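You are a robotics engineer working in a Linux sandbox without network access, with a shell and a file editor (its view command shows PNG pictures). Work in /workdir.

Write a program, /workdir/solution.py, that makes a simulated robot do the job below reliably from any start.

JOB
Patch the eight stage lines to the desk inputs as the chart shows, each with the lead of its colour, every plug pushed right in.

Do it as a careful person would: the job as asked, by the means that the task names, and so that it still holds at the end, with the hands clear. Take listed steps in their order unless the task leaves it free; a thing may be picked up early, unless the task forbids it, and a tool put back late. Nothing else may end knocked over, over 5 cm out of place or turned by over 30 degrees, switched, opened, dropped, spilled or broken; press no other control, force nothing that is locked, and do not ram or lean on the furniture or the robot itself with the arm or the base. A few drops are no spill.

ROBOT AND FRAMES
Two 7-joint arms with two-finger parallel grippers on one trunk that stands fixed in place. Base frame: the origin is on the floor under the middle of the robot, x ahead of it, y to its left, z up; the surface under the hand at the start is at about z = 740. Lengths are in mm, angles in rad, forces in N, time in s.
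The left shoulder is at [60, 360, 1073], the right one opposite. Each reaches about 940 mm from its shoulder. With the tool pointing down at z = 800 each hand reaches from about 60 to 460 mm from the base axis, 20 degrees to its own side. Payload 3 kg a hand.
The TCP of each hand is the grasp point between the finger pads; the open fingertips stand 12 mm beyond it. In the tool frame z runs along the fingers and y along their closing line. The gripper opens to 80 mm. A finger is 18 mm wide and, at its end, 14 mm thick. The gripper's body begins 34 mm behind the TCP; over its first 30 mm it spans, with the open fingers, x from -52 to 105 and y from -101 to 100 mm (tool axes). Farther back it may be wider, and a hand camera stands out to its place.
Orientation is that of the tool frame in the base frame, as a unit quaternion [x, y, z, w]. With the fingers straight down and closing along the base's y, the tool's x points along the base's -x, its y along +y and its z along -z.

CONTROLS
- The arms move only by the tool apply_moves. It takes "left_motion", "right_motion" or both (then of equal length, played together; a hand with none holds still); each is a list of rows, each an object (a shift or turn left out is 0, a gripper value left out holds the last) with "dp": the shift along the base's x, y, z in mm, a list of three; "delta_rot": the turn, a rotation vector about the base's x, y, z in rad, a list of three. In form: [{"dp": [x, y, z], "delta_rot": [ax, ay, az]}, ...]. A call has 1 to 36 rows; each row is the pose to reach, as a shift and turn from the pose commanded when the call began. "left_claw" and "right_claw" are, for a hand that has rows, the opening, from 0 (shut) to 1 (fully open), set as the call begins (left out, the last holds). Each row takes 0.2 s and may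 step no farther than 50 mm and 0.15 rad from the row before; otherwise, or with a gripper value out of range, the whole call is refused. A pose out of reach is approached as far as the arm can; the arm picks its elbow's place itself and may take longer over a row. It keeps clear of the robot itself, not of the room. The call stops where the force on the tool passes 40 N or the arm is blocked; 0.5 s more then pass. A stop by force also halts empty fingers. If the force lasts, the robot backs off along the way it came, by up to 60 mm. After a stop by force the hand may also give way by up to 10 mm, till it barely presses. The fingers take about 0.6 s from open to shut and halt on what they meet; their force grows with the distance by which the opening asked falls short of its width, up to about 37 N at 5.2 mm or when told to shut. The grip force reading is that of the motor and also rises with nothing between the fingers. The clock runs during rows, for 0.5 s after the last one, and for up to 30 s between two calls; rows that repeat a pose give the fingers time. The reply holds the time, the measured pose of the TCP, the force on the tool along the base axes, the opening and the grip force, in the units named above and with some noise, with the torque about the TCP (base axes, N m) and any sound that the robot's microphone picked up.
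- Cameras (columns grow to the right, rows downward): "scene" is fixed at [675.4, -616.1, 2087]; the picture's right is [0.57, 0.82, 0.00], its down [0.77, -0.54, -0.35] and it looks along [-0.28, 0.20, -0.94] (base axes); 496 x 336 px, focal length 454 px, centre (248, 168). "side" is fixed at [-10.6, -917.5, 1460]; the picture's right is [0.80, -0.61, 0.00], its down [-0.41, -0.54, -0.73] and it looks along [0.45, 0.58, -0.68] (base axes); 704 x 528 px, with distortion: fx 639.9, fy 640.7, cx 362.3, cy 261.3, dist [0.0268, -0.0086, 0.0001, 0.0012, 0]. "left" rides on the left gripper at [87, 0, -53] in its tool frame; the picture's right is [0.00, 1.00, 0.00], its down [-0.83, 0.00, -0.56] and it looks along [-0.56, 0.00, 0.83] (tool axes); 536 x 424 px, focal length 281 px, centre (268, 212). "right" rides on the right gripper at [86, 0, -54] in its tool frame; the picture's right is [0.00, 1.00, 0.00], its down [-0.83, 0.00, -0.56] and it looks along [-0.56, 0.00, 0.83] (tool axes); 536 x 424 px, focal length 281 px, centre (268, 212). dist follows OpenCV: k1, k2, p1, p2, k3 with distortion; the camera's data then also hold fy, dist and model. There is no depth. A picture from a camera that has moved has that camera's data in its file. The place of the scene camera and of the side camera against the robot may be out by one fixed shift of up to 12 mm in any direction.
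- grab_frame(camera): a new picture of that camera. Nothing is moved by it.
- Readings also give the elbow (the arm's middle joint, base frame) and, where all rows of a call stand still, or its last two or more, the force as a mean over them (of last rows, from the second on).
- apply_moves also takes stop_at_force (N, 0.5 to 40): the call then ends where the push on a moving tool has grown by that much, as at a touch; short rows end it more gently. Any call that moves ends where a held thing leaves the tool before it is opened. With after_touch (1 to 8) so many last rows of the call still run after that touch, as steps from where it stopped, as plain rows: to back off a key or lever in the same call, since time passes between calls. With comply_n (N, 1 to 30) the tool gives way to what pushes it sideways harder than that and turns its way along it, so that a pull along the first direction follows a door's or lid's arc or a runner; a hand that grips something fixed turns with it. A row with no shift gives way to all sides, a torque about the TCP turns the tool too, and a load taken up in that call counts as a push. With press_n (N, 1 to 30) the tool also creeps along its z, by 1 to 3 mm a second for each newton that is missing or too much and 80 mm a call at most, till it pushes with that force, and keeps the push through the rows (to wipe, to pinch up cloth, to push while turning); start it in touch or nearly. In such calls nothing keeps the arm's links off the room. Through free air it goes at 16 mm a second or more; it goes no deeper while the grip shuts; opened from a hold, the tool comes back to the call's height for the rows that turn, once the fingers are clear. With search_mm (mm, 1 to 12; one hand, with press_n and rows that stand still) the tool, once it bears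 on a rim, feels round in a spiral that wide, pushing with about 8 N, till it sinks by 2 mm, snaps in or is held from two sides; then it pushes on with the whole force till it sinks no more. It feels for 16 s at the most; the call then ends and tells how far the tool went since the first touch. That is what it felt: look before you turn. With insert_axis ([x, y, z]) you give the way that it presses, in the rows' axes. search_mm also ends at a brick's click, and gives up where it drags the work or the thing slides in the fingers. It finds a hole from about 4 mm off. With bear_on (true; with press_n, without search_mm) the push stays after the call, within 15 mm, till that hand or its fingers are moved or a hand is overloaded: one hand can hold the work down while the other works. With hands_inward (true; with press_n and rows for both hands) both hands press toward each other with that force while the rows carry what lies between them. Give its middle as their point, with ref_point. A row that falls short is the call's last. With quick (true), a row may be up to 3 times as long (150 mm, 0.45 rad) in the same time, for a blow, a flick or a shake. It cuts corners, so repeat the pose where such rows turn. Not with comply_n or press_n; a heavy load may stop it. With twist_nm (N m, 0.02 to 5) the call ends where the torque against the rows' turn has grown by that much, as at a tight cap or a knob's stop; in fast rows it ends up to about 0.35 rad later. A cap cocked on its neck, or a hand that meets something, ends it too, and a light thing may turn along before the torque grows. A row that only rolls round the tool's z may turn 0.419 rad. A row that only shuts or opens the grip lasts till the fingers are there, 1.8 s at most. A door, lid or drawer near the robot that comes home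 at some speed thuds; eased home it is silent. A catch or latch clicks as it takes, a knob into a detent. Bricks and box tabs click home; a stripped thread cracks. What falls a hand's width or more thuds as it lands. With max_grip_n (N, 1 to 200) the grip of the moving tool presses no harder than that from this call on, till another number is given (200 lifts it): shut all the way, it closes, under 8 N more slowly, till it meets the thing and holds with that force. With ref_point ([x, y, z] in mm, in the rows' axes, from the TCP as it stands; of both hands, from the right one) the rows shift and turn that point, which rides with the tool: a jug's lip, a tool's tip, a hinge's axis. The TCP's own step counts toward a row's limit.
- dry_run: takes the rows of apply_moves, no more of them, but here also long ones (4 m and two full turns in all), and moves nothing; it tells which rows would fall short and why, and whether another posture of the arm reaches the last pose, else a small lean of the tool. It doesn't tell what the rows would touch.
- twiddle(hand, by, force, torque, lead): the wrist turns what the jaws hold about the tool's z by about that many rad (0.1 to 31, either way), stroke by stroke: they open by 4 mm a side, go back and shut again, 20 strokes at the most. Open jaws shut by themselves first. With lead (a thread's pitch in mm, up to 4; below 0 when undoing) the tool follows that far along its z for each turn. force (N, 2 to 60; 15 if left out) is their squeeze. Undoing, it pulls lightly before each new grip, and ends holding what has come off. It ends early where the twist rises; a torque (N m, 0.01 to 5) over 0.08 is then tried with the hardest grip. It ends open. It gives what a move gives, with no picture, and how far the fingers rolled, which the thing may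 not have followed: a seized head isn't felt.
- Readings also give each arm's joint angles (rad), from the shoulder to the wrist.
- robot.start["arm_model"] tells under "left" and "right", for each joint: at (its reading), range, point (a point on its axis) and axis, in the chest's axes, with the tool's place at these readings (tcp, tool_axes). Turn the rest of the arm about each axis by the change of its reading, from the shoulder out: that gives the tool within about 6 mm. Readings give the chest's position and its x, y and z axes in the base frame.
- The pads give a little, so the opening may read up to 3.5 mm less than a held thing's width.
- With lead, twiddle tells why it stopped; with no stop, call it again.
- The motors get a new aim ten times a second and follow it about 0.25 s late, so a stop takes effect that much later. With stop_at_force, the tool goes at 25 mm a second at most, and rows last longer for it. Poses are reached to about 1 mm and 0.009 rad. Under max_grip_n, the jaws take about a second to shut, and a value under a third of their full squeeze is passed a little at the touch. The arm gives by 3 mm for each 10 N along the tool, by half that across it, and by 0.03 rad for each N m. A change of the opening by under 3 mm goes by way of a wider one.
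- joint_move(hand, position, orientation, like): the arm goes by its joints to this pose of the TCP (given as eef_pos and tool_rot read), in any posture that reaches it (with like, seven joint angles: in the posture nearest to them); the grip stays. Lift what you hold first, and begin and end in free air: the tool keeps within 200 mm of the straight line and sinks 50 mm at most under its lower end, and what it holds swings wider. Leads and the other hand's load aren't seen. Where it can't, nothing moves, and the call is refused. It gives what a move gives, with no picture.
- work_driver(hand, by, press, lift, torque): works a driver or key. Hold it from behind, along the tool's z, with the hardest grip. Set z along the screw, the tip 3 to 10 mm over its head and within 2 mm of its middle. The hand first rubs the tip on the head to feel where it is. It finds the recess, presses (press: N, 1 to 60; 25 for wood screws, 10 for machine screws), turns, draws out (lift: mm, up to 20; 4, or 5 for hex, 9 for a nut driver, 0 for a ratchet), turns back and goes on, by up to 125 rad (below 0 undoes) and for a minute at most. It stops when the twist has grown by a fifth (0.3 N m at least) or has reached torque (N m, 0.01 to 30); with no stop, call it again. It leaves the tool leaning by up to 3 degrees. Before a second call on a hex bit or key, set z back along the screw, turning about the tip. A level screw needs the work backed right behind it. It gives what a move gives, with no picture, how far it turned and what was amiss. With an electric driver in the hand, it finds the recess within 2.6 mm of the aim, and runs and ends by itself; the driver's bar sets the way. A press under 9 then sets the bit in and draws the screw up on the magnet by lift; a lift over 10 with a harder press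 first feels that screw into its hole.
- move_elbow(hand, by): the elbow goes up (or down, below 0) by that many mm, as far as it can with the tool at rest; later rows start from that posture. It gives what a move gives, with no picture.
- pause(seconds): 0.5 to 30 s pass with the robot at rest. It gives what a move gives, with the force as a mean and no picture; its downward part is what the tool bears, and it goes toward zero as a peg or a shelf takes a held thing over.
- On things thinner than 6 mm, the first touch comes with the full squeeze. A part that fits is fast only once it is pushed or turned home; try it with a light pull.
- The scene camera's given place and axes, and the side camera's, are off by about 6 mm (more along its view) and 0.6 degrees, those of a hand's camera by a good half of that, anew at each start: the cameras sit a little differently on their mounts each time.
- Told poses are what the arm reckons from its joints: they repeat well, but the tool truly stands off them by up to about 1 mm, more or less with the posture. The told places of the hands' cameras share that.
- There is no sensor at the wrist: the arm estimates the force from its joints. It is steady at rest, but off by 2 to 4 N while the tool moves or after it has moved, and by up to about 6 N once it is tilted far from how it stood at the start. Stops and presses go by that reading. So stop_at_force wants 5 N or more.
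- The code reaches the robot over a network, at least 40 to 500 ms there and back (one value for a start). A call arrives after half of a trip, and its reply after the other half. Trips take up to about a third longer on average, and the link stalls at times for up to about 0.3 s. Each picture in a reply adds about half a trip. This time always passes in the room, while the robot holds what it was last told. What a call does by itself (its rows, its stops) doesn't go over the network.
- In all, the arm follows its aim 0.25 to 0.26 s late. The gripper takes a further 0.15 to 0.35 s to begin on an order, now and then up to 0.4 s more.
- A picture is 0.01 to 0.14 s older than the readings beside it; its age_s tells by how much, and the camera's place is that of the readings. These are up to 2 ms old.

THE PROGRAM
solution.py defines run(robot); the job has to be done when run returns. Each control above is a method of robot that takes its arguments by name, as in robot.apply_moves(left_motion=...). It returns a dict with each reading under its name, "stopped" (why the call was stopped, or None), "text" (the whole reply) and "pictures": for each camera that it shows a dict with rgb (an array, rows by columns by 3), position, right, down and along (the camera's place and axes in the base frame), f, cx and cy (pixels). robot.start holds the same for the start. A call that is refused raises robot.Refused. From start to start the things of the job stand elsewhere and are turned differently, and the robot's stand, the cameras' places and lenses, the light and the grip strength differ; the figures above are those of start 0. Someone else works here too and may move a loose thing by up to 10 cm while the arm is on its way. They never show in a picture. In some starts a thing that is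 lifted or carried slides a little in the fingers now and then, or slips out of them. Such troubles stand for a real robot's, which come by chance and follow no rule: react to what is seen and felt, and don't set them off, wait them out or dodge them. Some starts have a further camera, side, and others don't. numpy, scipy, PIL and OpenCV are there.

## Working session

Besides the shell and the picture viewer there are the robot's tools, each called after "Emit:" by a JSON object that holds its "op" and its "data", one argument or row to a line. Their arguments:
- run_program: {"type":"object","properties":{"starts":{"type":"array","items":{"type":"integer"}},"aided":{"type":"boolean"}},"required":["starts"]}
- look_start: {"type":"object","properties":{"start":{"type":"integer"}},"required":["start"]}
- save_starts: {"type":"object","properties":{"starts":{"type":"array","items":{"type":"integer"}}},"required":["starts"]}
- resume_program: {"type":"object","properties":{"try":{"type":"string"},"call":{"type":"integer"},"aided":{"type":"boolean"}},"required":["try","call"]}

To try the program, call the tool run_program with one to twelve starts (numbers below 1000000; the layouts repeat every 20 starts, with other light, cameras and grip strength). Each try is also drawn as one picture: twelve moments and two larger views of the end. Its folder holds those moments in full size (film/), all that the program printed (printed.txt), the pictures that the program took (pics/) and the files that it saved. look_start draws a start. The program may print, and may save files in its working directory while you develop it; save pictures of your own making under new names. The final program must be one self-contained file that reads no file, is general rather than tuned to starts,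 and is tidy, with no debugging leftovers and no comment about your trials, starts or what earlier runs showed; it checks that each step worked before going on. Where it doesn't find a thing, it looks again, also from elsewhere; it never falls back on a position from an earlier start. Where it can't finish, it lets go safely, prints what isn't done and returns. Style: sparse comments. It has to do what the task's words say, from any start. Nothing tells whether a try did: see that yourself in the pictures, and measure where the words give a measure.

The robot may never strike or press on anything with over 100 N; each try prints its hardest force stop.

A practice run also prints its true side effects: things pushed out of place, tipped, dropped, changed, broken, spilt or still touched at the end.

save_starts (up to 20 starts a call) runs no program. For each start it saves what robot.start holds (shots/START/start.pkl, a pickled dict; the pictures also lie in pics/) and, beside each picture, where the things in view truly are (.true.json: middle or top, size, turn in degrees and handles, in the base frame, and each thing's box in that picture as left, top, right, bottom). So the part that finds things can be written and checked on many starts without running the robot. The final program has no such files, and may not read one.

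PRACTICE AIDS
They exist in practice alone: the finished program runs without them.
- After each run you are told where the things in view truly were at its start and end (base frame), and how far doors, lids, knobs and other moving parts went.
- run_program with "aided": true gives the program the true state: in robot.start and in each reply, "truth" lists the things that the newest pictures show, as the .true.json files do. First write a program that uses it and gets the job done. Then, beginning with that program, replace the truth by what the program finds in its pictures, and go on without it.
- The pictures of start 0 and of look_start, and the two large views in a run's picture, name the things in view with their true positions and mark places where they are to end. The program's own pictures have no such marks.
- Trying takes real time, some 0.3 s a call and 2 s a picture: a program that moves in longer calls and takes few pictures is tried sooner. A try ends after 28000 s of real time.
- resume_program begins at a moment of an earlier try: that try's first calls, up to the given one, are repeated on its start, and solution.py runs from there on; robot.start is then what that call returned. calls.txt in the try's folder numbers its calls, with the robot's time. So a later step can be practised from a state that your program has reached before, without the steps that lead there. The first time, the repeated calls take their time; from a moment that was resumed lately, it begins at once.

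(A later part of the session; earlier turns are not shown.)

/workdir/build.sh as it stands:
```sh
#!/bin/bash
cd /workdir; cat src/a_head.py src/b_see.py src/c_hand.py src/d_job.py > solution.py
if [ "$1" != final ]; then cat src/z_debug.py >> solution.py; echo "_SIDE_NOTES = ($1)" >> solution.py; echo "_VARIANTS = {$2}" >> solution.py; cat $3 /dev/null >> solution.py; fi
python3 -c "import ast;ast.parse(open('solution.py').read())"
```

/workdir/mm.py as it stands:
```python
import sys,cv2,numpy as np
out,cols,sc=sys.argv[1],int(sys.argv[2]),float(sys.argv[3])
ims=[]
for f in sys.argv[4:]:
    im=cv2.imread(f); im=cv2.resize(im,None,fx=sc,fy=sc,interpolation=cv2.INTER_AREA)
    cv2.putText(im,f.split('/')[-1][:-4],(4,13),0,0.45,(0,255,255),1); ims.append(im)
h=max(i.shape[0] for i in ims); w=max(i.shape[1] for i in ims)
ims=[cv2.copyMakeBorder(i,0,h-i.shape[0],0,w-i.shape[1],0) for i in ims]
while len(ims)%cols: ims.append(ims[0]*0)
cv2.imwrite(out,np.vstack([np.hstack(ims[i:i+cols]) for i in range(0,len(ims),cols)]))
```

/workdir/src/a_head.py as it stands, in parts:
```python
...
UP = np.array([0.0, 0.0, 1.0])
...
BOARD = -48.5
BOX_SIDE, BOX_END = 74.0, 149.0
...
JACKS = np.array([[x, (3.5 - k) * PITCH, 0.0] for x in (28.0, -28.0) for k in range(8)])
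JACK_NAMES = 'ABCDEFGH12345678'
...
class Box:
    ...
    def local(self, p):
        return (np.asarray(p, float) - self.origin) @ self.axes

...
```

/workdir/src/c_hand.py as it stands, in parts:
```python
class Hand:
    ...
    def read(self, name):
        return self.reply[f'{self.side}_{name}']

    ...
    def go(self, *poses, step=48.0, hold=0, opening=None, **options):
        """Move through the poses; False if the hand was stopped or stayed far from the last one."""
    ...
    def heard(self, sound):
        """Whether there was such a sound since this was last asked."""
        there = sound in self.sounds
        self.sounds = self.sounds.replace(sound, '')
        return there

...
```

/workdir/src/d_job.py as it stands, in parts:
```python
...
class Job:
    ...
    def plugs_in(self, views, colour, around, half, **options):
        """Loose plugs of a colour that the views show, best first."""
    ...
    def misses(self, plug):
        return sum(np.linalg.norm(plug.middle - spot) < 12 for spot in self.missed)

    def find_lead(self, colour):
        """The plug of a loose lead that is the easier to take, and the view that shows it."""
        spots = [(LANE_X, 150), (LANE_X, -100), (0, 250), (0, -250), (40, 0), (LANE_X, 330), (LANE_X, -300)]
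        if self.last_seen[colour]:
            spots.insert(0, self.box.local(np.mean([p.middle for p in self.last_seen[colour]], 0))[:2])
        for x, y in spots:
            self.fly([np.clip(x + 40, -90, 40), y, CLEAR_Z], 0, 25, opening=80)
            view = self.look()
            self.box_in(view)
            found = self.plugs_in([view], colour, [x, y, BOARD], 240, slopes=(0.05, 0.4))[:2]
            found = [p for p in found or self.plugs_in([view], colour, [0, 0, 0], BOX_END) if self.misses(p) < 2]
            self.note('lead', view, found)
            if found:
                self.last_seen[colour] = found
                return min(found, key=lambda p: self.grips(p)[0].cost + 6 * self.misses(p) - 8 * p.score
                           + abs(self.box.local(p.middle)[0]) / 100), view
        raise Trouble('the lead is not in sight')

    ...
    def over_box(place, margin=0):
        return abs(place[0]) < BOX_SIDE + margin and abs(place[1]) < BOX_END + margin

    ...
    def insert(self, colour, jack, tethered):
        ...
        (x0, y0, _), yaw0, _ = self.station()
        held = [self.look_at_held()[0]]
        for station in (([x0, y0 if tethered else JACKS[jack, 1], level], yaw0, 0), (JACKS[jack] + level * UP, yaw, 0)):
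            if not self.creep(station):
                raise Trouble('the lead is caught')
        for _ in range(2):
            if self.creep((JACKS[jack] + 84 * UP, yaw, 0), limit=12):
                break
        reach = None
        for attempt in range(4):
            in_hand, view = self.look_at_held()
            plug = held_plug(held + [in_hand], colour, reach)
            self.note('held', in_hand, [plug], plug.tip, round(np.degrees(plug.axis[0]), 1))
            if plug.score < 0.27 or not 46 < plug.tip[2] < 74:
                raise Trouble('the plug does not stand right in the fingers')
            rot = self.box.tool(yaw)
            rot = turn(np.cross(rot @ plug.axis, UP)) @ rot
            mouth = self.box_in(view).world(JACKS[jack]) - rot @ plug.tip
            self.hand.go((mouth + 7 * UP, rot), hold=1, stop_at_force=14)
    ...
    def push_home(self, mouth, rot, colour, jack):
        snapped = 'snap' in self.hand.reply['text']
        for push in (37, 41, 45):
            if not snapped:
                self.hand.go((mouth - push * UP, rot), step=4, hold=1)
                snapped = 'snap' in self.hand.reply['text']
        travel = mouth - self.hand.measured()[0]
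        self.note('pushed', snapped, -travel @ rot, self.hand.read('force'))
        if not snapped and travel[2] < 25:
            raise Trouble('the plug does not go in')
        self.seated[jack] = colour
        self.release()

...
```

```bash
cd /workdir && python3 - <<'E'
p='src/d_job.py'; s=open(p).read()
s=s.replace("""            found = self.plugs_in([view], colour, [x, y, BOARD], 240, slopes=(0.05, 0.4))[:2]
            found = [p for p in found or self.plugs_in([view], colour, [0, 0, 0], BOX_END) if self.misses(p) < 2]
""","""            found = (self.plugs_in([view], colour, [x, y, BOARD], 240)
                     or self.plugs_in([view], colour, [x, y, BOARD], 240, slopes=(0.25, 0.5))
                     or [p for p in self.plugs_in([view], colour, [0, 0, 0], BOX_END) if self.over_box(self.box.local(p.middle))])
            found = [p for p in found if self.misses(p) < 2][:2]
""")
s=s.replace("""        snapped = 'snap' in self.hand.reply['text']
        for push in (37, 41, 45):
            if not snapped:
                self.hand.go((mouth - push * UP, rot), step=4, hold=1)
                snapped = 'snap' in self.hand.reply['text']
""","""        for push in (37, 41, 45):
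            self.hand.go((mouth - push * UP, rot), step=4, hold=1)
            snapped = self.hand.heard('snap')
            if snapped:
                break
""")
s=s.replace("""        reach = None
        for attempt in range(4):""","""        reach = None
        self.hand.heard('snap')
        for attempt in range(4):""")
open(p,'w').write(s)
E
grep -v '#' tmp/mock/log.txt | sed -n '70,130p' | cut -c1-150; grep -v '#' tmp/mock/log.txt | grep -o 'TROUBLE.*' | sort | uniq -c
```

```text
in 7
    box 1.0 0.88 [ 0.5 -0.1  0. ] 0.01
n032_inspect []
    box 1.0 0.83 [0.5 0.1 0. ] -0.02
n033_inspect []
    box 0.54 0.92 [0.  0.7 0. ] -0.02
n034_inspect []
    box 0.83 0.81 [-0.4  0.7  0. ] -0.06
n035_inspect []
    box 1.0 0.88 [ 0.4 -0.4  0. ] -0.0
n036_inspect []
    box 1.0 0.86 [-0.2  0.4  0. ] -0.04
n037_inspect []
    stands 7 0.0 -4.0
PRESS 7 0.0
    box 1.0 0.88 [ 0.5 -0.1  0. ] 0.01
n038_inspect []
    box 1.0 0.83 [0.5 0.1 0. ] -0.02
n039_inspect []
    box 0.54 0.92 [0.  0.7 0. ] -0.02
n040_inspect []
    box 0.83 0.81 [-0.4  0.7  0. ] -0.06
n041_inspect []
    box 1.0 0.88 [ 0.4 -0.4  0. ] -0.0
n042_inspect []
    box 1.0 0.86 [-0.2  0.4  0. ] -0.04
n043_inspect []
    stands 7 0.0 -4.0
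    box 1.0 0.83 [0.5 0.1 0. ] -0.02
n044_partner [('blue', array([-129.,  -16.,  -41.]), 'hd', 99, 'sl', 0, 0.59)]
n045_pick [('blue', array([-129.,  -16.,  -40.]), 'hd', 98, 'sl', 8, 0.53)]
grip 6.4 [-129.   -19.2  -30.7] [ 82.7   8.1  -4.  -15.    3.2  46. ] 0
n046_held [('blue', '', 'hd', 0, 'sl', -86, 0.22)] [ 3.4 -0.5 59.7] -3.7
n047_TROUBLE [] the plug does not stand right in the fingers
    box 1.0 0.83 [0.5 0.1 0. ] -0.02
n048_partner [('blue', array([-129.,  -16.,  -41.]), 'hd', 99, 'sl', 0, 0.59)]
n049_pick [('blue', array([-129.,  -16.,  -40.]), 'hd', 98, 'sl', 8, 0.53)]
grip 6.4 [-129.   -19.2  -30.7] [ 82.7   8.1  -4.  -15.    3.2  46. ] 0
n050_held [('blue', '', 'hd', 0, 'sl', -86, 0.22)] [ 3.4 -0.5 59.7] -3.7
n051_TROUBLE [] the plug does not stand right in the fingers
    box 1.0 0.83 [0.5 0.1 0. ] -0.02
n052_partner [('blue', array([-129.,  -16.,  -41.]), 'hd', 99, 'sl', 0, 0.59)]
n053_pick [('blue', array([-129.,  -16.,  -40.]), 'hd', 98, 'sl', 8, 0.53)]
grip 6.4 [-129.   -19.2  -30.7] [ 82.7   8.1  -4.  -15.    3.2  46. ] 0
n054_held [('blue', '', 'hd', 0, 'sl', -86, 0.22)] [ 3.4 -0.5 59.7] -3.7
n055_TROUBLE [] the plug does not stand right in the fingers
    box 1.0 0.83 [0.5 0.1 0. ] -0.02
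n056_partner [('blue', array([-129.,  -16.,  -41.]), 'hd', 99, 'sl', 0, 0.59)]
n057_pick [('blue', array([-129.,  -16.,  -40.]), 'hd', 98, 'sl', 8, 0.53)]
grip 6.4 [-129.   -19.2  -30.7] [ 82.7   8.1  -4.  -15.    3.2  46. ] 0
n058_held [('blue', '', 'hd', 0, 'sl', -86, 0.22)] [ 3.4 -0.5 59.7] -3.7
n059_TROUBLE [] the plug does not stand right in the fingers
    box 1.0 0.83 [0.5 0.1 0. ] -0.02
n060_partner [('blue', array([-129.,  -16.,  -41.]), 'hd', 99, 'sl', 0, 0.59)]
n061_pick [('blue', array([-129.,  -16.,  -40.]), 'hd', 98, 'sl', 8, 0.53)]
grip 6.4 [-129.   -19.2  -30.7] [ 82.7   8.1  -4.  -15.    3.2  46. ] 0
n062_held [('blue', '', 'hd', 0, 'sl', -86, 0.22)] [ 3.4 -0.5 59.7] -3.7
n063_TROUBLE [] the plug does not stand right in the fingers
    box 1.0 0.83 [0.5 0.1 0. ] -0.02
n064_partner [('blue', array([-129.,  -16.,  -41.]), 'hd', 99, 'sl', 0, 0.59)]
n065_pick [('blue', array([-129.,  -16.,  -40.]), 'hd', 98, 'sl', 8, 0.53)]
     25 TROUBLE [] the plug does not stand right in the fingers
      8 TROUBLE [] the plug is not where it was seen
     11 TROUBLE [] the second plug is not in sight
```

```bash
cd /workdir && ./build.sh "'in'," "3: dict(BACK_YAW=0), 13: dict(NEAR_YAW=-30, FAR_YAW=60, BACK_YAW=30), 16: dict(BACK_YAW=-30)"
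```

```text
(no output)
```

Emit:
{"op": "run_program", "data": {
  "starts": [0,3,13,16]
}}

```text
start 0: the program ran to its end; ended at 2051 s after 826 calls; force stops 3, the hardest at 45 N; side effects: none; picture: runs/016_start0/film.png
truly, at the start (base frame, mm): red patch lead middle [325.0, -631.0, 752.0]; red plug middle [306.0, -534.0, 756.0], turned 0.0 degrees; red plug middle [344.0, -534.0, 756.0], turned -180.0 degrees; orange patch lead middle [481.0, 4.0, 752.0]; orange plug middle [462.0, -92.0, 756.0], turned -179.0 degrees; orange plug middle [500.0, -92.0, 756.0], turned -1.0 degrees; green patch lead middle [560.0, -631.0, 752.0]; green plug middle [540.0, -534.0, 756.0], turned -2.0 degrees; green plug middle [578.0, -534.0, 756.0], turned -1.0 degrees; purple patch lead middle [404.0, -631.0, 752.0]; purple plug middle [384.0, -534.0, 756.0], turned -180.0 degrees; purple plug middle [422.0, -534.0, 756.0], turned 0.0 degrees; blue patch lead middle [559.0, 4.0, 752.0]; blue plug middle [540.0, -92.0, 756.0], turned 0.0 degrees; blue plug middle [578.0, -92.0, 756.0], turned -180.0 degrees; yellow patch lead middle [325.0, 5.0, 752.0]
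truly, at the end (base frame, mm): red patch lead middle [455.0, -187.0, 837.0]; red plug middle [490.0, -194.0, 803.0], turned 76.0 degrees; red plug middle [434.0, -228.0, 803.0], turned 165.0 degrees; orange patch lead middle [486.0, -230.0, 835.0]; orange plug middle [435.0, -194.0, 803.0], turned -14.0 degrees; orange plug middle [490.0, -229.0, 803.0], turned 134.0 degrees; green patch lead middle [466.0, -309.0, 844.0]; green plug middle [434.0, -330.0, 803.0], turned -163.0 degrees; green plug middle [490.0, -262.0, 803.0], turned 104.0 degrees; purple patch lead middle [492.0, -296.0, 852.0]; purple plug middle [490.0, -296.0, 804.0], turned -45.0 degrees; purple plug middle [434.0, -262.0, 804.0], turned 167.0 degrees; blue patch lead middle [437.0, -372.0, 863.0]; blue plug middle [434.0, -398.0, 804.0], turned 16.0 degrees; blue plug middle [490.0, -330.0, 803.0], turned 162.0 degrees; yellow patch lead middle [496.0, -332.0, 842.0]
Not done: the grey lead.
real 4845

start 3: the program ran to its end; ended at 1713 s after 766 calls; force stops 2, the hardest at 43 N; side effects: none; picture: runs/016_start3/film.png
truly, at the start (base frame, mm): red patch lead middle [323.0, -488.0, 752.0]; red plug middle [304.0, -391.0, 756.0], turned 0.0 degrees; red plug middle [342.0, -391.0, 756.0], turned -180.0 degrees; orange patch lead middle [478.0, 148.0, 752.0]; orange plug middle [460.0, 51.0, 756.0], turned -179.0 degrees; orange plug middle [498.0, 51.0, 756.0], turned -1.0 degrees; green patch lead middle [557.0, -488.0, 752.0]; green plug middle [538.0, -391.0, 756.0], turned -2.0 degrees; green plug middle [576.0, -391.0, 756.0], turned -1.0 degrees; purple patch lead middle [402.0, -488.0, 752.0]; purple plug middle [382.0, -391.0, 756.0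], turned -180.0 degrees; purple plug middle [420.0, -391.0, 756.0], turned 0.0 degrees; blue patch lead middle [557.0, 147.0, 752.0]; blue plug middle [538.0, 51.0, 756.0], turned 0.0 degrees; blue plug middle [576.0, 51.0, 756.0], turned -180.0 degrees; yellow patch lead middle [322.0, 148.0, 752.0]
truly, at the end (base frame, mm): red patch lead middle [483.0, -57.0, 828.0]; red plug middle [435.0, -94.0, 804.0], turned 113.0 degrees; red plug middle [486.0, -53.0, 806.0], turned 106.0 degrees; orange patch lead middle [331.0, -79.0, 811.0]; orange plug middle [430.0, -60.0, 809.0], turned 33.0 degrees; orange plug middle [215.0, -64.0, 709.0], turned 166.0 degrees; green patch lead middle [507.0, -161.0, 850.0]; green plug middle [448.0, -195.0, 803.0], turned 171.0 degrees; green plug middle [495.0, -120.0, 804.0], turned 82.0 degrees; purple patch lead middle [458.0, -176.0, 862.0]; purple plug middle [499.0, -154.0, 803.0], turned -129.0 degrees; purple plug middle [439.0, -128.0, 803.0], turned -38.0 degrees; blue patch lead middle [509.0, -256.0, 822.0]; blue plug middle [457.0, -263.0, 804.0], turned 23.0 degrees; blue plug middle [504.0, -188.0, 803.0], turned 142.0 degrees; yellow patch lead middle [488.0, -212.0, 833.0]
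Not done: the orange lead.
real 4276

start 13: the program ran to its end; ended at 1429 s after 565 calls; force stops 0; side effects: none; picture: runs/016_start13/film.png
truly, at the start (base frame, mm): red patch lead middle [424.0, -590.0, 752.0]; red plug middle [406.0, -493.0, 756.0], turned 0.0 degrees; red plug middle [444.0, -493.0, 756.0], turned -180.0 degrees; orange patch lead middle [580.0, 46.0, 752.0]; orange plug middle [562.0, -51.0, 756.0], turned -179.0 degrees; orange plug middle [600.0, -51.0, 756.0], turned -1.0 degrees; green patch lead middle [659.0, -590.0, 752.0]; green plug middle [640.0, -493.0, 756.0], turned -2.0 degrees; green plug middle [678.0, -493.0, 756.0], turned -1.0 degrees; purple patch lead middle [503.0, -590.0, 752.0]; purple plug middle [484.0, -493.0, 756.0], turned -180.0 degrees; purple plug middle [522.0, -493.0, 756.0], turned 0.0 degrees; blue patch lead middle [659.0, 45.0, 752.0]; blue plug middle [640.0, -51.0, 756.0], turned 0.0 degrees; blue plug middle [678.0, -51.0, 756.0], turned -180.0 degrees; yellow patch lead middle [424.0, 46.0, 752.0]
truly, at the end (base frame, mm): red patch lead middle [579.0, -210.0, 855.0]; red plug middle [590.0, -153.0, 803.0], turned -79.0 degrees; red plug middle [534.0, -187.0, 804.0], turned 166.0 degrees; orange patch lead middle [554.0, -206.0, 848.0]; orange plug middle [534.0, -153.0, 803.0], turned -44.0 degrees; orange plug middle [590.0, -187.0, 803.0], turned 132.0 degrees; green patch lead middle [594.0, -271.0, 868.0]; green plug middle [534.0, -289.0, 803.0], turned 135.0 degrees; green plug middle [590.0, -221.0, 803.0], turned 43.0 degrees; purple patch lead middle [545.0, -275.0, 860.0]; purple plug middle [590.0, -255.0, 803.0], turned -107.0 degrees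; purple plug middle [534.0, -221.0, 803.0], turned 136.0 degrees; blue patch lead middle [567.0, -328.0, 861.0]; blue plug middle [534.0, -357.0, 803.0], turned -43.0 degrees; blue plug middle [590.0, -289.0, 803.0], turned 104.0 degrees; yellow patch lead middle [592.0, -300.0, 843.0]
All eight leads are patched.
real 3860

start 16: the program ran to its end; ended at 1548 s after 664 calls; force stops 0; side effects: none; picture: runs/016_start16/film.png
truly, at the start (base frame, mm): red patch lead middle [373.0, -685.0, 752.0]; red plug middle [355.0, -588.0, 756.0], turned 0.0 degrees; red plug middle [393.0, -588.0, 756.0], turned -180.0 degrees; orange patch lead middle [530.0, -50.0, 752.0]; orange plug middle [512.0, -146.0, 756.0], turned -179.0 degrees; orange plug middle [550.0, -146.0, 756.0], turned -1.0 degrees; green patch lead middle [608.0, -685.0, 752.0]; green plug middle [589.0, -588.0, 756.0], turned -2.0 degrees; green plug middle [627.0, -588.0, 756.0], turned -1.0 degrees; purple patch lead middle [452.0, -685.0, 752.0]; purple plug middle [433.0, -588.0, 756.0], turned 180.0 degrees; purple plug middle [471.0, -588.0, 756.0], turned 0.0 degrees; blue patch lead middle [609.0, -50.0, 752.0]; blue plug middle [590.0, -146.0, 756.0], turned 0.0 degrees; blue plug middle [628.0, -146.0, 756.0], turned 180.0 degrees; yellow patch lead middle [374.0, -49.0, 752.0]
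truly, at the end (base frame, mm): red patch lead middle [533.0, -298.0, 860.0]; red plug middle [540.0, -249.0, 803.0], turned -14.0 degrees; red plug middle [485.0, -283.0, 803.0], turned 167.0 degrees; orange patch lead middle [489.0, -293.0, 871.0]; orange plug middle [484.0, -250.0, 804.0], turned 16.0 degrees; orange plug middle [540.0, -283.0, 803.0], turned 16.0 degrees; green patch lead middle [545.0, -362.0, 864.0]; green plug middle [486.0, -385.0, 804.0], turned 164.0 degrees; green plug middle [541.0, -317.0, 803.0], turned 74.0 degrees; purple patch lead middle [487.0, -364.0, 841.0]; purple plug middle [542.0, -351.0, 803.0], turned -165.0 degrees; purple plug middle [485.0, -318.0, 803.0], turned -163.0 degrees; blue patch lead middle [519.0, -408.0, 856.0]; blue plug middle [487.0, -453.0, 803.0], turned -10.0 degrees; blue plug middle [542.0, -385.0, 803.0], turned 135.0 degrees; yellow patch lead middle [511.0, -365.0, 845.0]
All eight leads are patched.
real 4052
```

```bash
cd /workdir; cat > ev.sh <<'E'
#!/bin/bash
# ev.sh run starts... : events only
r=$1; shift
for s in "$@"; do echo "--- $s"; grep -nE '^=====|TROUBLE|snag|^PRESS|^PULL|MOVED|^no grip|pop|thud|passed its limit|^entered -?[0-7]\.|pushed False' runs/${r}_start$s/log.txt | sed -E 's/apply_moves t=[0-9.]+ real=[0-9]+ //; s/ q=\[[^]]*\]//; s/\(the readings.*//; s/array//g; s/  */ /g; s/stopped in row ([0-9]+) \(right hand\): the force on the tool/stop\1/' | cut -c1-${W:-130} | awk '/=====/{printf "\n%s | ",$0; next}{printf "%s | ",$0}'; echo; done
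E
chmod +x ev.sh; ./ev.sh 016 0 3 13 16
```

```text
--- 0

11:===== white | 59:no grip Grip(cost=np.float64(10.1159759982955), pos=([ 283.8, -348.2, 766.2]), rot=([[ 0.7, -0.7, -0.2], | 62:n009_TROUBLE [] the plug lies where the hand cannot grip it | 71:no grip Grip(cost=np.float64(10.154108283366096), pos=([ 283.9, -348.5, 766.3]), rot=([[ 0.7, -0.7, -0.2], | 74:n012_TROUBLE [] the plug lies where the hand cannot grip it | 77:PULL 8 | 82: #70 rows=8 p=[ -27.6 -118.9 74.3] F=[-0.6, 0.4, 1.1] w=13.3 heard: pop | 83: #71 rows=5 p=[ -27.3 -118.8 76.3] F=[-0.6, 0.7, 1.2] w=12.4 heard: thud stop1 changed by as much as was asked; the commanded p | 84:n013_TROUBLE [] the lead is caught | 115:entered 5.2 | 121:entered 4.8 | 127:entered 4.6 | 145:no grip Grip(cost=np.float64(9.327112226177277), pos=([ 345.1, -253.3, 764.1]), rot=([[ 0.3, -1. , 0.1], | 148:n023_TROUBLE [] the plug lies where the hand cannot grip it | 
187:===== blue | 210:n032_TROUBLE [] the plug does not stand right in the fingers | 250:n036_snag [] [-17.5 -83.3 64. ] | 264:no grip Grip(cost=np.float64(9.73788200435845), pos=([ 290.4, -378.2, 766.7]), rot=([[ 0.8, -0.7, -0.1], | 267:n041_TROUBLE [] the plug lies where the hand cannot grip it | 276:no grip Grip(cost=np.float64(11.599167920904833), pos=([ 289.6, -375.9, 765. ]), rot=([[ 0.8, -0.6, -0. ], | 279:n044_TROUBLE [] the plug lies where the hand cannot grip it | 282:PULL 7 | 287: #232 rows=8 p=[-28.5 -85.7 73.3] F=[0.5, -0.3, -1.2] w=12.8 heard: pop | 301:entered 0.4 | 307:entered 1.2 | 313:entered 0.1 | 351:entered 4.5 | 
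383:===== yellow | 
455:===== grey | 500:n078_TROUBLE [] the plug is not where it was seen | 513:n081_TROUBLE [] no plug between the fingers | 522:n084_TROUBLE [] the plug is not where it was seen | 531:n087_TROUBLE [] the plug is not where it was seen | 544:n090_TROUBLE [] no plug between the fingers | 553:n093_TROUBLE [] the plug is not where it was seen | 
556:===== green | 611:PRESS 5 0.0 | 
676:===== purple | 
751:===== red | 819:entered 5.1 | 824:entered 5.2 | 829:entered 5.3 | 831: #661 rows=9 p=[ 27. 116.8 63.1] F=[-2.1, 0.9, 3.2] w=12.6 stop6 passed its limit at 43 N  | 832: #662 rows=9 p=[ 28.2 117.2 62.6] F=[-0.2, 0.6, 3.3] w=12.8 stop5 passed its limit at 43 N  | 833: #663 rows=10 p=[ 29.6 117.7 62.8] F=[-0.9, 0.8, 4.8] w=12.8 stop6 passed its limit at 45 N  | 834:pushed False [-2.6 -5.7 10.5] [-0.9, 0.8, 4.8] | 835:n139_TROUBLE [] the plug does not go in | 851:n142_TROUBLE [] no plug between the fingers | 
895:===== orange | 
992:===== inspection | 
--- 3

11:===== white | 73:entered 5.1 | 79:entered 5.2 | 85:entered 6.2 | 
97:===== blue | 
175:===== yellow | 
251:===== grey | 277:entered 4.8 | 283:entered 4.8 | 307:n043_TROUBLE [] the plug is not where it was seen | 336: #276 rows=2 p=[ 34.1 -119.6 35.7] F=[-3.1, 1.1, 3.4] w=13.0 heard: snap stop2 passed its limit at 40 N  | 341:n047_snag [] [ 52.6 -118.6 99. ] | 344:n048_snag [] [ 62.7 -116.5 92.4] | 347:n049_snag [] [ 72.5 -115.9 94.5] | 350:n050_snag [] [ 71.8 -109.6 99.5] | 356:BOX MOVED [15.8 -5.3 0. ] 6.299472679593229 | 368:PRESS H 4.5 | 387:PRESS H 5.0 | 
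406:===== green | 
485:===== purple | 508:n076_TROUBLE [] the plug does not stand right in the fingers | 
586:===== red | 609:n090_TROUBLE [] the plug does not stand right in the fingers | 639:n094_TROUBLE [] the plug does not stand right in the fingers | 678:n098_snag [] [-22.8 82.3 56.6] | 696:n103_TROUBLE [] no plug between the fingers | 714:n106_TROUBLE [] the arm did not get there | 739:entered 6.4 | 744:entered 7.0 | 751: #617 rows=6 p=[ 28.8 124. 43. ] F=[-5.5, 2.4, 2.1] w=13.0 stop4 passed its limit at 43 N  | 753:pushed False [-2. 0. 34.2] [-11.9, 9.1, 26.2] | 
762:===== orange | 788:entered 6.2 | 822:n123_TROUBLE [] no plug between the fingers | 835:n126_TROUBLE [] no plug between the fingers | 853:n132_TROUBLE [] no plug between the fingers | 865:BOX MOVED [14.4 -5.1 0. ] 7.650506845409368 | 875:n141_TROUBLE [] the second plug is not in sight | 891:n148_TROUBLE [] the plug is not where it was seen | 911:n157_TROUBLE [] the second plug is not in sight | 
914:===== inspection | 
--- 13

11:===== white | 
85:===== blue | 
159:===== yellow | 
233:===== grey | 259:entered 5.8 | 265:entered 6.8 | 271:entered 5.6 | 279:n036_snag [] [ -6.6 -62.4 108.1] | 282:n037_snag [] [ 30. -84.5 127.3] | 313:entered 4.2 | 319:entered 3.6 | 325:entered -0.1 | 
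337:===== green | 
412:===== purple | 
488:===== red | 
562:===== orange | 621:n086_TROUBLE [] the plug does not stand right in the fingers | 658:n090_snag [] [37.3 89.5 63.5] | 
666:===== inspection | 
--- 16

11:===== white | 37:entered 4.5 | 43:entered 5.3 | 
98:===== blue | 124:entered 4.3 | 130:entered 5.4 | 
188:===== yellow | 214:entered 5.7 | 220:entered 5.2 | 226:entered 4.6 | 
273:===== grey | 320:n046_TROUBLE [] the plug is not where it was seen | 329:n049_TROUBLE [] the plug is not where it was seen | 361:n053_snag [] [ 44.8 -125.9 98.2] | 364:n054_snag [] [ 51.7 -128.5 89.6] | 
372:===== green | 404:n060_snag [] [ -7.5 -17. 124.6] | 407:n061_snag [] [ 29.8 -20.2 109.9] | 410:n062_snag [] [ 35. -21.4 110.5] | 418:BOX MOVED [ 3.2 -0.9 0. ] 0.8921662175339997 | 
462:===== purple | 
537:===== red | 593:n090_TROUBLE [] the arm did not get there | 606:n093_TROUBLE [] no plug between the fingers | 631:entered 5.0 | 636:entered 5.0 | 641:entered 4.9 | 647:entered 5.3 | 
659:===== orange | 
734:===== inspection | 793:PRESS D 0.0 | 821:PRESS D 5.0 | 
```

```bash
cd /workdir && python3 mm.py tmp/o.png 2 1.2 runs/016_start{0,3,13,16}/n*_end.jpg
```

```text
(no output)
```

View /workdir/tmp/o.png

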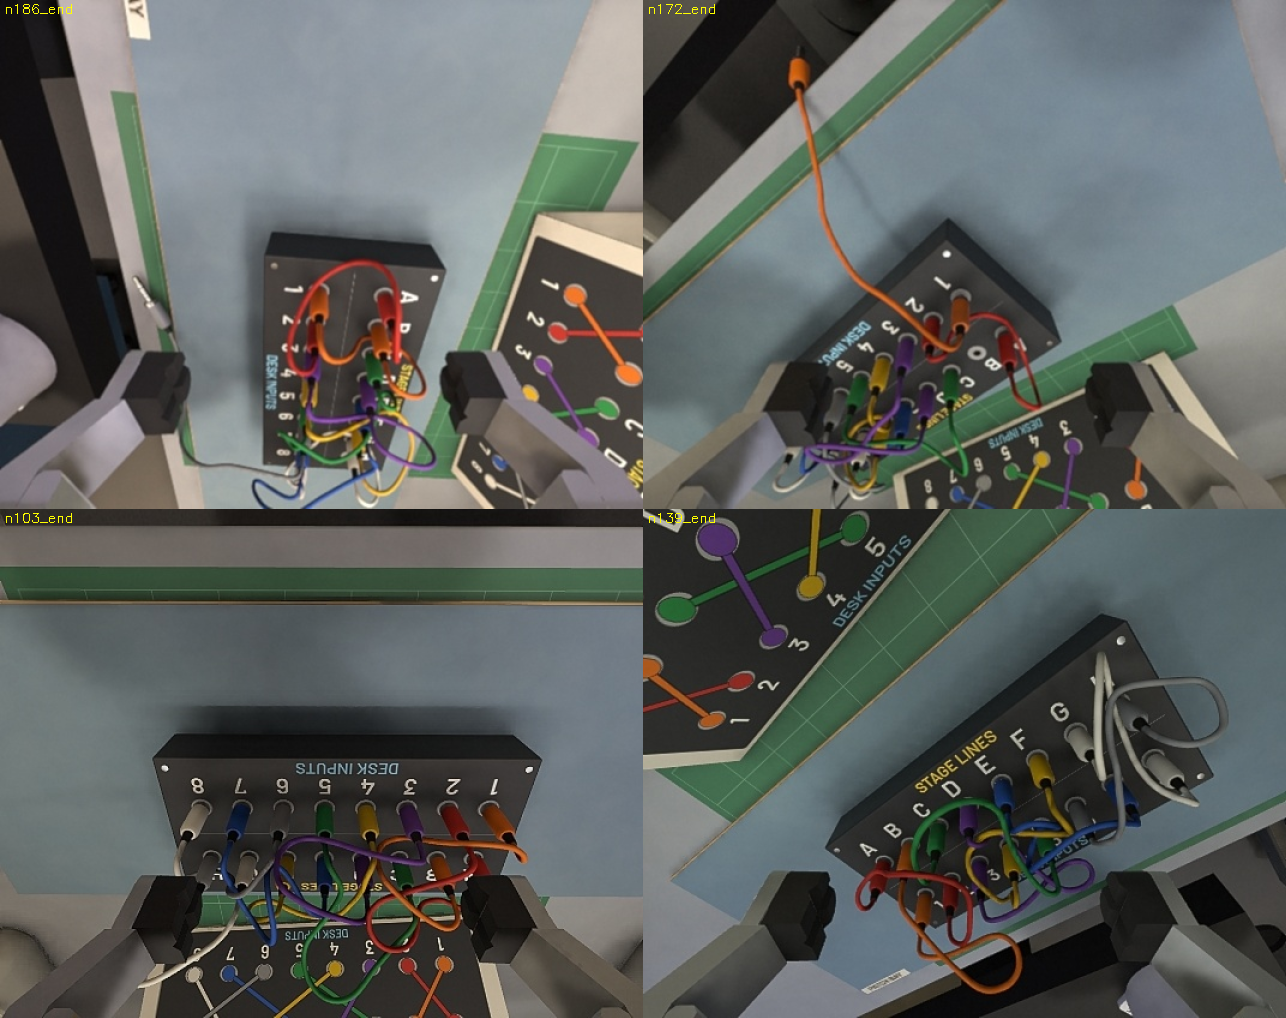

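```bash
cd /workdir && cat > sl.sh <<'E'
#!/bin/bash
# sl.sh run start from to : short log
sed -n "$3,$4p" runs/$1_start$2/log.txt | sed -E 's/apply_moves t=[0-9.]+ real=[0-9]+ rows=[0-9]+ //; s/\(the readings.*//; s/; the commanded.*//; s/array//g; s/  */ /g; s/stopped in row ([0-9]+) \(right hand\): the force on the tool/stop\1/; s/changed by as much as was asked/F/; s/\[ /[/g' | if [ -z "$Q" ]; then sed -E 's/ q=\[[^]]*\]//'; else cat; fi | cut -c1-${W:-200}
E
chmod +x sl.sh; ./sl.sh 016 16 28 56; echo; ./sl.sh 016 16 208 238; echo; ./sl.sh 016 0 810 835
```

```text
 #30 p=[-79.7 -79.1 47.5] F=[-1.9, 0.5, -1.4] w=13.1
 #31 p=[-85.4 -79.3 47.4] F=[-0.4, 0.7, -0.3] w=12.8
 #33 p=[-85.4 -119. 80.6] F=[0.3, 0.7, -1.1] w=12.8
 #34 p=[-28.4 -119.3 80. ] F=[-1.0, -0.8, 0.7] w=12.8
 #35 p=[-28.5 -119.2 83.6] F=[-1.1, 0.1, -0.4] w=12.8
n003_held [('white', '', 'hd', 0, 'sl', -86, 0.51)] [5.5 -1.1 67.4] -3.8
 box 0.65 0.76 [0.7 0.8 0. ] 0.04
 #37 p=[-26.8 -117.2 74.8] F=[-0.3, 0.6, -1.3] w=12.8
 #38 p=[-26.2 -117.4 63.1] F=[-1.3, -1.3, 1.0] w=12.8 stop1 F
entered 4.5
 #39 p=[-26.1 -116.3 83.4] F=[-0.3, -0.5, -1.1] w=12.8
n004_held [('white', '', 'hd', 0, 'sl', -86, 0.51)] [5.8 -0.9 67.3] -4.3
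 box 0.65 0.74 [0.4 0.8 0. ] 0.17
 #41 p=[-26.6 -116.9 74.2] F=[-0.2, -0.5, 0.0] w=12.8
 #42 p=[-26.3 -117.6 62.3] F=[-1.1, -0.3, 0.2] w=12.8 stop1 F
entered 5.3
 #43 p=[-26.9 -116.8 84. ] F=[-1.2, 0.0, -1.6] w=12.8
n005_held [('white', '', 'hd', -180, 'sl', -90, 0.59)] [1.4 -1. 67.4] 0.2
 box 0.65 0.8 [0.8 1. 0. ] 0.09
 #45 p=[-25.6 -116.6 74.6] F=[0.2, 0.5, -0.4] w=12.8
 #46 p=[-25.7 -116.9 55.8] F=[0.4, -1.8, 0.9] w=12.8
entered 11.6
 #47 p=[-22.7 -117.2 35.4] F=[3.8, -2.4, 12.5] w=12.8
 #48 p=[-22.5 -117.4 32.6] F=[4.3, -2.1, 14.9] w=12.8 heard: snap
pushed True [-3.1 -0.4 34.7] [4.3, -2.1, 14.9]
 #49 p=[-25.4 -116.4 32.5] F=[-0.2, 0.1, 0.3] w=19.8
 #50 p=[-5.8 -116.5 68.8] F=[-1.2, -0.1, -0.2] w=19.8
 #51 p=[-6.3 -116.9 170.2] F=[-1.2, -0.1, -0.2] w=19.8
in 8

 #171 p=[-27.8 17. 81.1] F=[-0.6, -0.4, -0.4] w=12.8
 #172 p=[-27.8 16.8 84.2] F=[-0.5, 0.0, -0.8] w=12.8
n029_held [('yellow', '', 'hd', -180, 'sl', -89, 0.7)] [0.2 -1.2 68. ] 0.6
 box 0.98 0.73 [0.3 -0.1 0. ] -0.03
 #174 p=[-26.8 18.4 75.2] F=[-0.8, 0.5, 0.0] w=12.8
 #175 p=[-26.9 17.6 62.3] F=[-1.3, -0.4, -0.1] w=12.8 stop1 F
entered 5.7
 #176 p=[-27.2 18.6 84. ] F=[-0.8, 0.0, -1.2] w=12.8
n030_held [('yellow', '', 'hd', 0, 'sl', -88, 0.59)] [2.9 -1. 67.2] -2.2
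 box 0.98 0.71 [0.6 -0.2 0. ] 0.01
 #178 p=[-26.6 18.3 74.8] F=[-1.0, 0.2, 0.1] w=12.8
 #179 p=[-26.8 18.4 62.1] F=[-0.5, -0.7, 1.3] w=12.8 stop1 F
entered 5.2
 #180 p=[-27.4 17.8 82.6] F=[-0.8, -0.1, -0.5] w=12.8
n031_held [('yellow', '', 'hd', 0, 'sl', -87, 0.61)] [3.8 -0.9 67. ] -3.0
 box 0.97 0.72 [0.5 -0.1 0. ] -0.03
 #182 p=[-27.2 17.7 74.1] F=[-0.2, 0.3, -0.1] w=12.8
 #183 p=[-27. 17.6 62.6] F=[-0.9, 0.6, 0.9] w=12.8 stop1 F
entered 4.6
 #184 p=[-23.2 17.1 44.8] F=[0.6, 1.2, -1.7] w=12.8 the right tool went since the first touch: [3.6, -0.6, -17.4] stopped in row 3 (right hand): it sank and bears again, or is held from two sides
 #185 p=[-22.5 17.7 34.1] F=[0.4, 1.3, 9.4] w=12.8 heard: snap
pushed True [1. 0.6 33. ] [0.4, 1.3, 9.4]
 #186 p=[-23.6 17.6 34.1] F=[-0.9, -0.1, -0.8] w=19.8
 #187 p=[-3.3 16.8 71. ] F=[-0.6, -0.4, -0.5] w=19.8
 #188 p=[-3.4 17.3 170.5] F=[-0.5, 0.7, 0.5] w=19.8
in 4
 #190 p=[-113.7 16.6 170.5] F=[-1.4, 0.1, -0.2] w=80.0
 box 1.0 0.81 [0.6 -0.1 0. ] 0.0
n033_inspect []
 stands 4 0.6 1.0
 #192 p=[-90.6 127.3 170.6] F=[-0.4, -0.3, 1.0] w=80.0

 #642 p=[-129.9 124.5 25.4] F=[1.2, -0.1, 1.1] w=12.9
 #643 p=[-79.3 124.3 47.4] F=[-0.2, 0.3, 0.7] w=13.1
 #644 p=[-85. 124.8 47.2] F=[1.3, -1.5, 0.9] w=12.6
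 #646 p=[-85.7 124.6 145.1] F=[0.0, -0.2, -0.7] w=12.6
 #647 p=[27.8 119. 145.1] F=[-1.3, -0.9, 0.6] w=12.6
 #648 p=[27.5 119. 84.2] F=[0.2, 0.2, -1.5] w=12.6
n136_held [('red', '', 'hd', 0, 'sl', -90, 0.51)] [0.7 -1.1 73.3] -0.5
 #650 p=[27.1 118.3 80.4] F=[-0.5, -1.4, -1.5] w=12.6
 #651 p=[27.8 118.5 68.2] F=[-1.3, -0.9, 1.6] w=12.6 stop1 F
entered 5.1
 #652 p=[25.8 119. 88.3] F=[-0.1, -1.4, -0.9] w=12.6
n137_held [('red', '', 'hd', 0, 'sl', -89, 0.5)] [1.2 -1.1 73.1] -0.7
 #654 p=[25.9 118.8 79.2] F=[-0.9, 1.6, -1.1] w=12.6
 #655 p=[26.7 119.3 67.9] F=[0.2, 0.5, 1.2] w=12.6 stop1 F
entered 5.2
 #656 p=[25.8 119.4 88.6] F=[0.2, -0.5, 0.8] w=12.6
n138_held [('red', '', 'hd', 0, 'sl', -89, 0.41)] [1.3 -1. 73.2] -0.7
 #658 p=[25.9 119.6 80.2] F=[-0.8, 0.5, 1.2] w=12.6
 #659 p=[25.8 120.1 68. ] F=[-1.3, -1.9, 1.3] w=12.6 stop1 F
entered 5.3
 #660 p=[23.9 115. 64.6] F=[6.0, -1.3, 8.4] w=12.8 the right tool went since the first touch: [-2.0, -5.0, -3.0]
 #661 p=[27. 116.8 63.1] F=[-2.1, 0.9, 3.2] w=12.6 stop6 passed its limit at 43 N 
 #662 p=[28.2 117.2 62.6] F=[-0.2, 0.6, 3.3] w=12.8 stop5 passed its limit at 43 N 
 #663 p=[29.6 117.7 62.8] F=[-0.9, 0.8, 4.8] w=12.8 stop6 passed its limit at 45 N 
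pushed False [-2.6 -5.7 10.5] [-0.9, 0.8, 4.8]
n139_TROUBLE [] the plug does not go in
```

```bash
cd /workdir && cat > held2.py <<'E'
import sys,glob,pickle,re,os
exec(open('src/a_head.py').read()+open('src/b_see.py').read())
np.set_printoptions(precision=1,suppress=True,linewidth=200)
def nums(s): return np.array([float(x) for x in re.findall(r'-?\d+\.?\d*',s)])
def cases(runs):
    out=[]
    for r in runs:
        L=open(r+'/log.txt').read().split('\n'); cur=[]
        for i,l in enumerate(L):
            m=re.match(r'(n\d+_held) \[\(\'(\w+)\'.*?([\d.-]+)\)\] \[(.*?)\] (\S+)',l)
            if m:
                off=nums(L[i+1].split('[')[1].split(']')[0])[:2] if L[i+1].startswith('    box') else np.zeros(2)
                cur.append(dict(f=r+'/'+m[1]+'.pkl',colour=m[2],score=float(m[3]),tip=nums(m[4]),lean=float(m[5]),off=off))
            if l.startswith('entered') and cur: cur[-1]['depth']=float(l.split()[1])
            if 'TROUBLE' in l: cur=[]
            if l.startswith('pushed True') and cur:
                p=nums(re.search(r'p=\[(.*?)\]',L[i-1])[1]); F=nums(re.search(r'F=\[(.*?)\]',L[i-1])[1])
                o=pickle.load(open(cur[0]['f'],'rb')); box=Box(*o['box']); rot=o['pose'][1]
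                j=np.argmin(np.linalg.norm(JACKS[:,:2]-p[:2],axis=1))
                d=(JACKS[j]+[*cur[-1]['off'],0]-p)*[1,1,0]
                ax=box.axes.T@rot
                out.append(dict(views=cur,jack=j,x0=d@ax[:,0],y0=d@ax[:,1],reach=30+p[2],F=F@ax)); cur=[]
    return out
if __name__=='__main__':
    for c in cases(sorted(glob.glob(f'runs/{sys.argv[1]}_*'))):
        v=c['views'][0]; ex0=v['tip'][0]+np.radians(v['lean'])*(v['tip'][2]-7)
        print(v['f'][9:-9],JACK_NAMES[c['jack']],f"est x0 {ex0:4.1f} lean {v['lean']:4.1f} reach {v['tip'][2]:.1f} y {v['tip'][1]:4.1f} s {v['score']:.2f}| true x0 {c['x0']:4.1f} y {c['y0']:4.1f} reach {c['reach']:.1f}",[w.get('depth') for w in c['views']])
E
python3 held2.py 016
```

```text
start0/n003 8 est x0  0.9 lean -0.5 reach 63.0 y -0.9 s 0.43| true x0  2.2 y -0.2 reach 60.7 [11.4]
start0/n016 8 est x0  1.1 lean -3.9 reach 69.3 y -1.0 s 0.47| true x0  3.7 y -0.2 reach 65.9 [5.2, 4.8, 4.6]
start0/n026 G est x0  1.2 lean -1.5 reach 69.7 y -1.0 s 0.46| true x0  3.8 y  0.7 reach 64.5 [10.7]
start0/n035 7 est x0  0.8 lean  0.3 reach 70.3 y -1.0 s 0.59| true x0  4.3 y -1.1 reach 67.1 [11.8]
start0/n045 7 est x0  0.7 lean -5.1 reach 58.1 y -1.5 s 0.32| true x0 -0.1 y -0.6 reach 59.3 [0.4, 1.2, 0.1]
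start0/n053 E est x0  0.4 lean -1.0 reach 71.4 y -1.1 s 0.60| true x0  2.7 y  0.4 reach 67.8 [4.5, 12.3]
start0/n063 4 est x0  0.4 lean -1.3 reach 65.2 y -1.0 s 0.68| true x0  2.4 y -1.7 reach 62.4 [12.0]
start0/n068 F est x0  0.5 lean -1.0 reach 71.7 y -1.0 s 0.59| true x0  2.6 y  0.4 reach 68.4 [12.3]
start0/n073 6 est x0  0.6 lean -1.4 reach 65.4 y -1.1 s 0.50| true x0  2.3 y -1.2 reach 63.0 [11.7]
start0/n096 5 est x0  0.6 lean  0.1 reach 71.4 y -1.3 s 0.38| true x0  3.4 y -0.6 reach 67.8 [12.2]
start0/n112 C est x0  0.4 lean -5.4 reach 60.2 y -1.6 s 0.40| true x0 -1.8 y  0.3 reach 62.0 [9.0]
start0/n118 3 est x0  0.5 lean  0.1 reach 71.4 y -1.1 s 0.54| true x0  3.7 y -1.4 reach 68.3 [11.8]
start0/n123 D est x0  0.5 lean  0.4 reach 73.4 y -1.2 s 0.46| true x0  4.4 y -0.1 reach 68.9 [12.2]
start0/n129 2 est x0 -1.0 lean -1.9 reach 61.4 y -0.9 s 0.56| true x0  0.0 y -1.7 reach 58.5 [12.0]
start0/n145 A est x0  0.7 lean -2.7 reach 66.4 y -1.0 s 0.54| true x0  4.1 y  0.5 reach 60.4 [12.5]
start0/n152 1 est x0  0.7 lean  0.5 reach 64.9 y -1.1 s 0.61| true x0  3.1 y -1.4 reach 62.2 [12.4]
start0/n162 B est x0  0.8 lean -2.4 reach 65.8 y -0.4 s 0.58| true x0  1.6 y  0.6 reach 64.8 [11.2]
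start13/n003 8 est x0  0.9 lean -1.2 reach 64.7 y  0.5 s 0.73| true x0  2.3 y  0.5 reach 63.1 [12.0]
start13/n008 G est x0  0.7 lean  1.7 reach 60.5 y  0.5 s 0.71| true x0  2.3 y  1.0 reach 57.2 [11.3]
start13/n013 7 est x0  0.5 lean -0.5 reach 65.5 y  0.8 s 0.58| true x0  1.4 y  0.8 reach 63.2 [12.3]
start13/n018 E est x0  1.4 lean  0.4 reach 71.9 y  0.7 s 0.69| true x0  4.6 y  1.3 reach 67.1 [12.6]
start13/n023 4 est x0  0.2 lean -1.9 reach 62.0 y  0.6 s 0.75| true x0  0.8 y -0.1 reach 60.7 [11.9]
start13/n028 F est x0  0.5 lean -0.4 reach 61.4 y  0.5 s 0.81| true x0  2.0 y  1.1 reach 58.7 [11.3]
start13/n033 6 est x0  1.1 lean -4.2 reach 71.9 y  0.5 s 0.42| true x0  4.6 y -0.2 reach 67.4 [5.8, 6.8, 5.6]
start13/n042 H est x0  0.9 lean -3.9 reach 65.4 y  0.6 s 0.55| true x0  3.3 y  2.1 reach 61.8 [4.2, 3.6, -0.1]
start13/n049 5 est x0  0.8 lean  0.7 reach 67.0 y  0.7 s 0.71| true x0  3.9 y  0.6 reach 63.8 [11.7]
start13/n054 C est x0  0.6 lean  0.5 reach 64.5 y  0.6 s 0.78| true x0  2.1 y  0.8 reach 61.4 [10.7]
start13/n059 3 est x0  0.5 lean -1.4 reach 60.4 y  0.6 s 0.63| true x0  0.7 y  0.2 reach 58.9 [11.8]
start13/n064 D est x0  1.1 lean  1.5 reach 72.6 y  0.5 s 0.62| true x0  5.7 y  1.0 reach 67.0 [11.8]
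start13/n070 2 est x0  0.9 lean  2.3 reach 70.9 y  0.6 s 0.53| true x0  3.7 y -0.3 reach 67.2 [11.5]
start13/n075 A est x0  0.6 lean  0.9 reach 63.4 y  0.5 s 0.79| true x0  2.7 y  1.1 reach 59.8 [11.6]
start13/n080 1 est x0 -0.2 lean -0.5 reach 61.2 y  0.6 s 0.68| true x0 -0.6 y -0.9 reach 60.1 [11.4]
start13/n089 B est x0  0.8 lean  0.9 reach 70.1 y  0.6 s 0.73| true x0  4.7 y  0.6 reach 65.0 [11.6]
start16/n003 8 est x0  1.5 lean -3.8 reach 67.4 y -1.1 s 0.51| true x0  4.7 y -0.6 reach 62.6 [4.5, 5.3, 11.6]
start16/n011 G est x0  1.1 lean -1.4 reach 66.0 y -1.2 s 0.66| true x0  2.1 y  0.6 reach 64.7 [11.0]
start16/n016 7 est x0  0.8 lean -5.4 reach 68.5 y -1.0 s 0.50| true x0  4.9 y -0.8 reach 64.4 [4.3, 5.4, 11.5]
start16/n024 E est x0  1.0 lean -1.5 reach 72.9 y -1.1 s 0.67| true x0  2.8 y  0.4 reach 68.3 [11.8]
start16/n029 4 est x0  0.8 lean  0.6 reach 68.0 y -1.2 s 0.70| true x0  5.0 y -0.8 reach 64.1 [5.7, 5.2, 4.6]
start16/n036 F est x0  0.6 lean  0.5 reach 69.2 y -1.1 s 0.56| true x0  3.2 y -1.2 reach 65.4 [11.9]
start16/n041 6 est x0  1.4 lean -4.0 reach 70.7 y -1.0 s 0.44| true x0  2.4 y -0.9 reach 63.8 [11.5]
start16/n052 H est x0  1.0 lean -0.8 reach 69.8 y -1.0 s 0.55| true x0  3.2 y -1.4 reach 66.3 [11.8]
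start16/n059 5 est x0  0.9 lean -0.1 reach 68.5 y -1.0 s 0.44| true x0  2.5 y -0.8 reach 66.0 [12.0]
start16/n069 C est x0  0.0 lean -3.0 reach 69.3 y -1.2 s 0.67| true x0  1.5 y  0.7 reach 64.8 [11.2]
start16/n074 3 est x0  1.0 lean -1.2 reach 70.7 y -1.1 s 0.66| true x0  4.1 y -1.6 reach 66.3 [11.2]
start16/n079 D est x0  0.9 lean -2.0 reach 68.8 y -1.1 s 0.65| true x0  2.8 y -1.6 reach 66.4 [12.5]
start16/n085 2 est x0  1.0 lean -0.5 reach 71.2 y -1.2 s 0.68| true x0  3.0 y -1.6 reach 62.3 [11.9]
start16/n096 A est x0  0.7 lean -1.2 reach 72.8 y -1.1 s 0.66| true x0  7.9 y -0.7 reach 61.1 [5.0, 5.0, 4.9, 5.3]
start16/n104 1 est x0  0.9 lean -1.0 reach 68.8 y -1.1 s 0.38| true x0  4.3 y -1.8 reach 64.3 [12.6]
start16/n110 B est x0  0.9 lean -3.5 reach 71.2 y -1.1 s 0.71| true x0  1.2 y -1.9 reach 69.7 [11.2]
start3/n003 8 est x0  1.1 lean  0.1 reach 69.0 y  1.2 s 0.45| true x0  3.4 y  1.1 reach 66.9 [11.6]
start3/n008 G est x0  1.2 lean -3.9 reach 67.8 y  1.2 s 0.51| true x0  4.6 y  0.9 reach 62.9 [5.1, 5.2, 6.2]
start3/n015 7 est x0  0.8 lean -0.7 reach 69.0 y  1.1 s 0.53| true x0  3.0 y  1.0 reach 66.6 [11.7]
start3/n021 E est x0  1.0 lean  0.7 reach 72.6 y  1.1 s 0.53| true x0  4.2 y  1.0 reach 64.0 [11.5]
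start3/n026 4 est x0  0.9 lean  0.3 reach 70.1 y  1.2 s 0.59| true x0  3.6 y  0.9 reach 64.4 [12.5]
start3/n031 F est x0  0.7 lean -0.3 reach 65.5 y  1.2 s 0.68| true x0  4.1 y  0.5 reach 62.1 [11.0]
start3/n036 6 est x0  1.4 lean -5.2 reach 68.0 y  1.2 s 0.43| true x0  4.9 y  1.1 reach 63.1 [4.8, 4.8, 12.6]
start3/n046 H est x0  0.9 lean  0.2 reach 67.4 y  1.3 s 0.47| true x0  6.0 y  0.7 reach 65.7 [11.9]
start3/n064 5 est x0  0.8 lean  0.4 reach 67.2 y  1.4 s 0.33| true x0  3.4 y  1.3 reach 63.0 [12.5]
start3/n070 C est x0  0.4 lean -0.0 reach 72.4 y  1.2 s 0.51| true x0  3.3 y  0.8 reach 64.2 [11.2]
start3/n079 3 est x0  1.0 lean -0.4 reach 71.2 y  1.1 s 0.55| true x0  3.9 y  0.6 reach 65.9 [11.4]
start3/n084 D est x0  0.9 lean  0.4 reach 69.5 y  1.1 s 0.59| true x0  4.1 y  0.4 reach 64.6 [12.6]
start3/n097 2 est x0  0.9 lean  0.4 reach 73.1 y  1.2 s 0.54| true x0  3.6 y  0.6 reach 65.4 [12.2]
start3/n109 1 est x0  0.4 lean  0.4 reach 69.8 y  1.2 s 0.57| true x0 -0.5 y  4.0 reach 63.1 [6.4, 7.0, 12.0, 6.2, 11.4]
```

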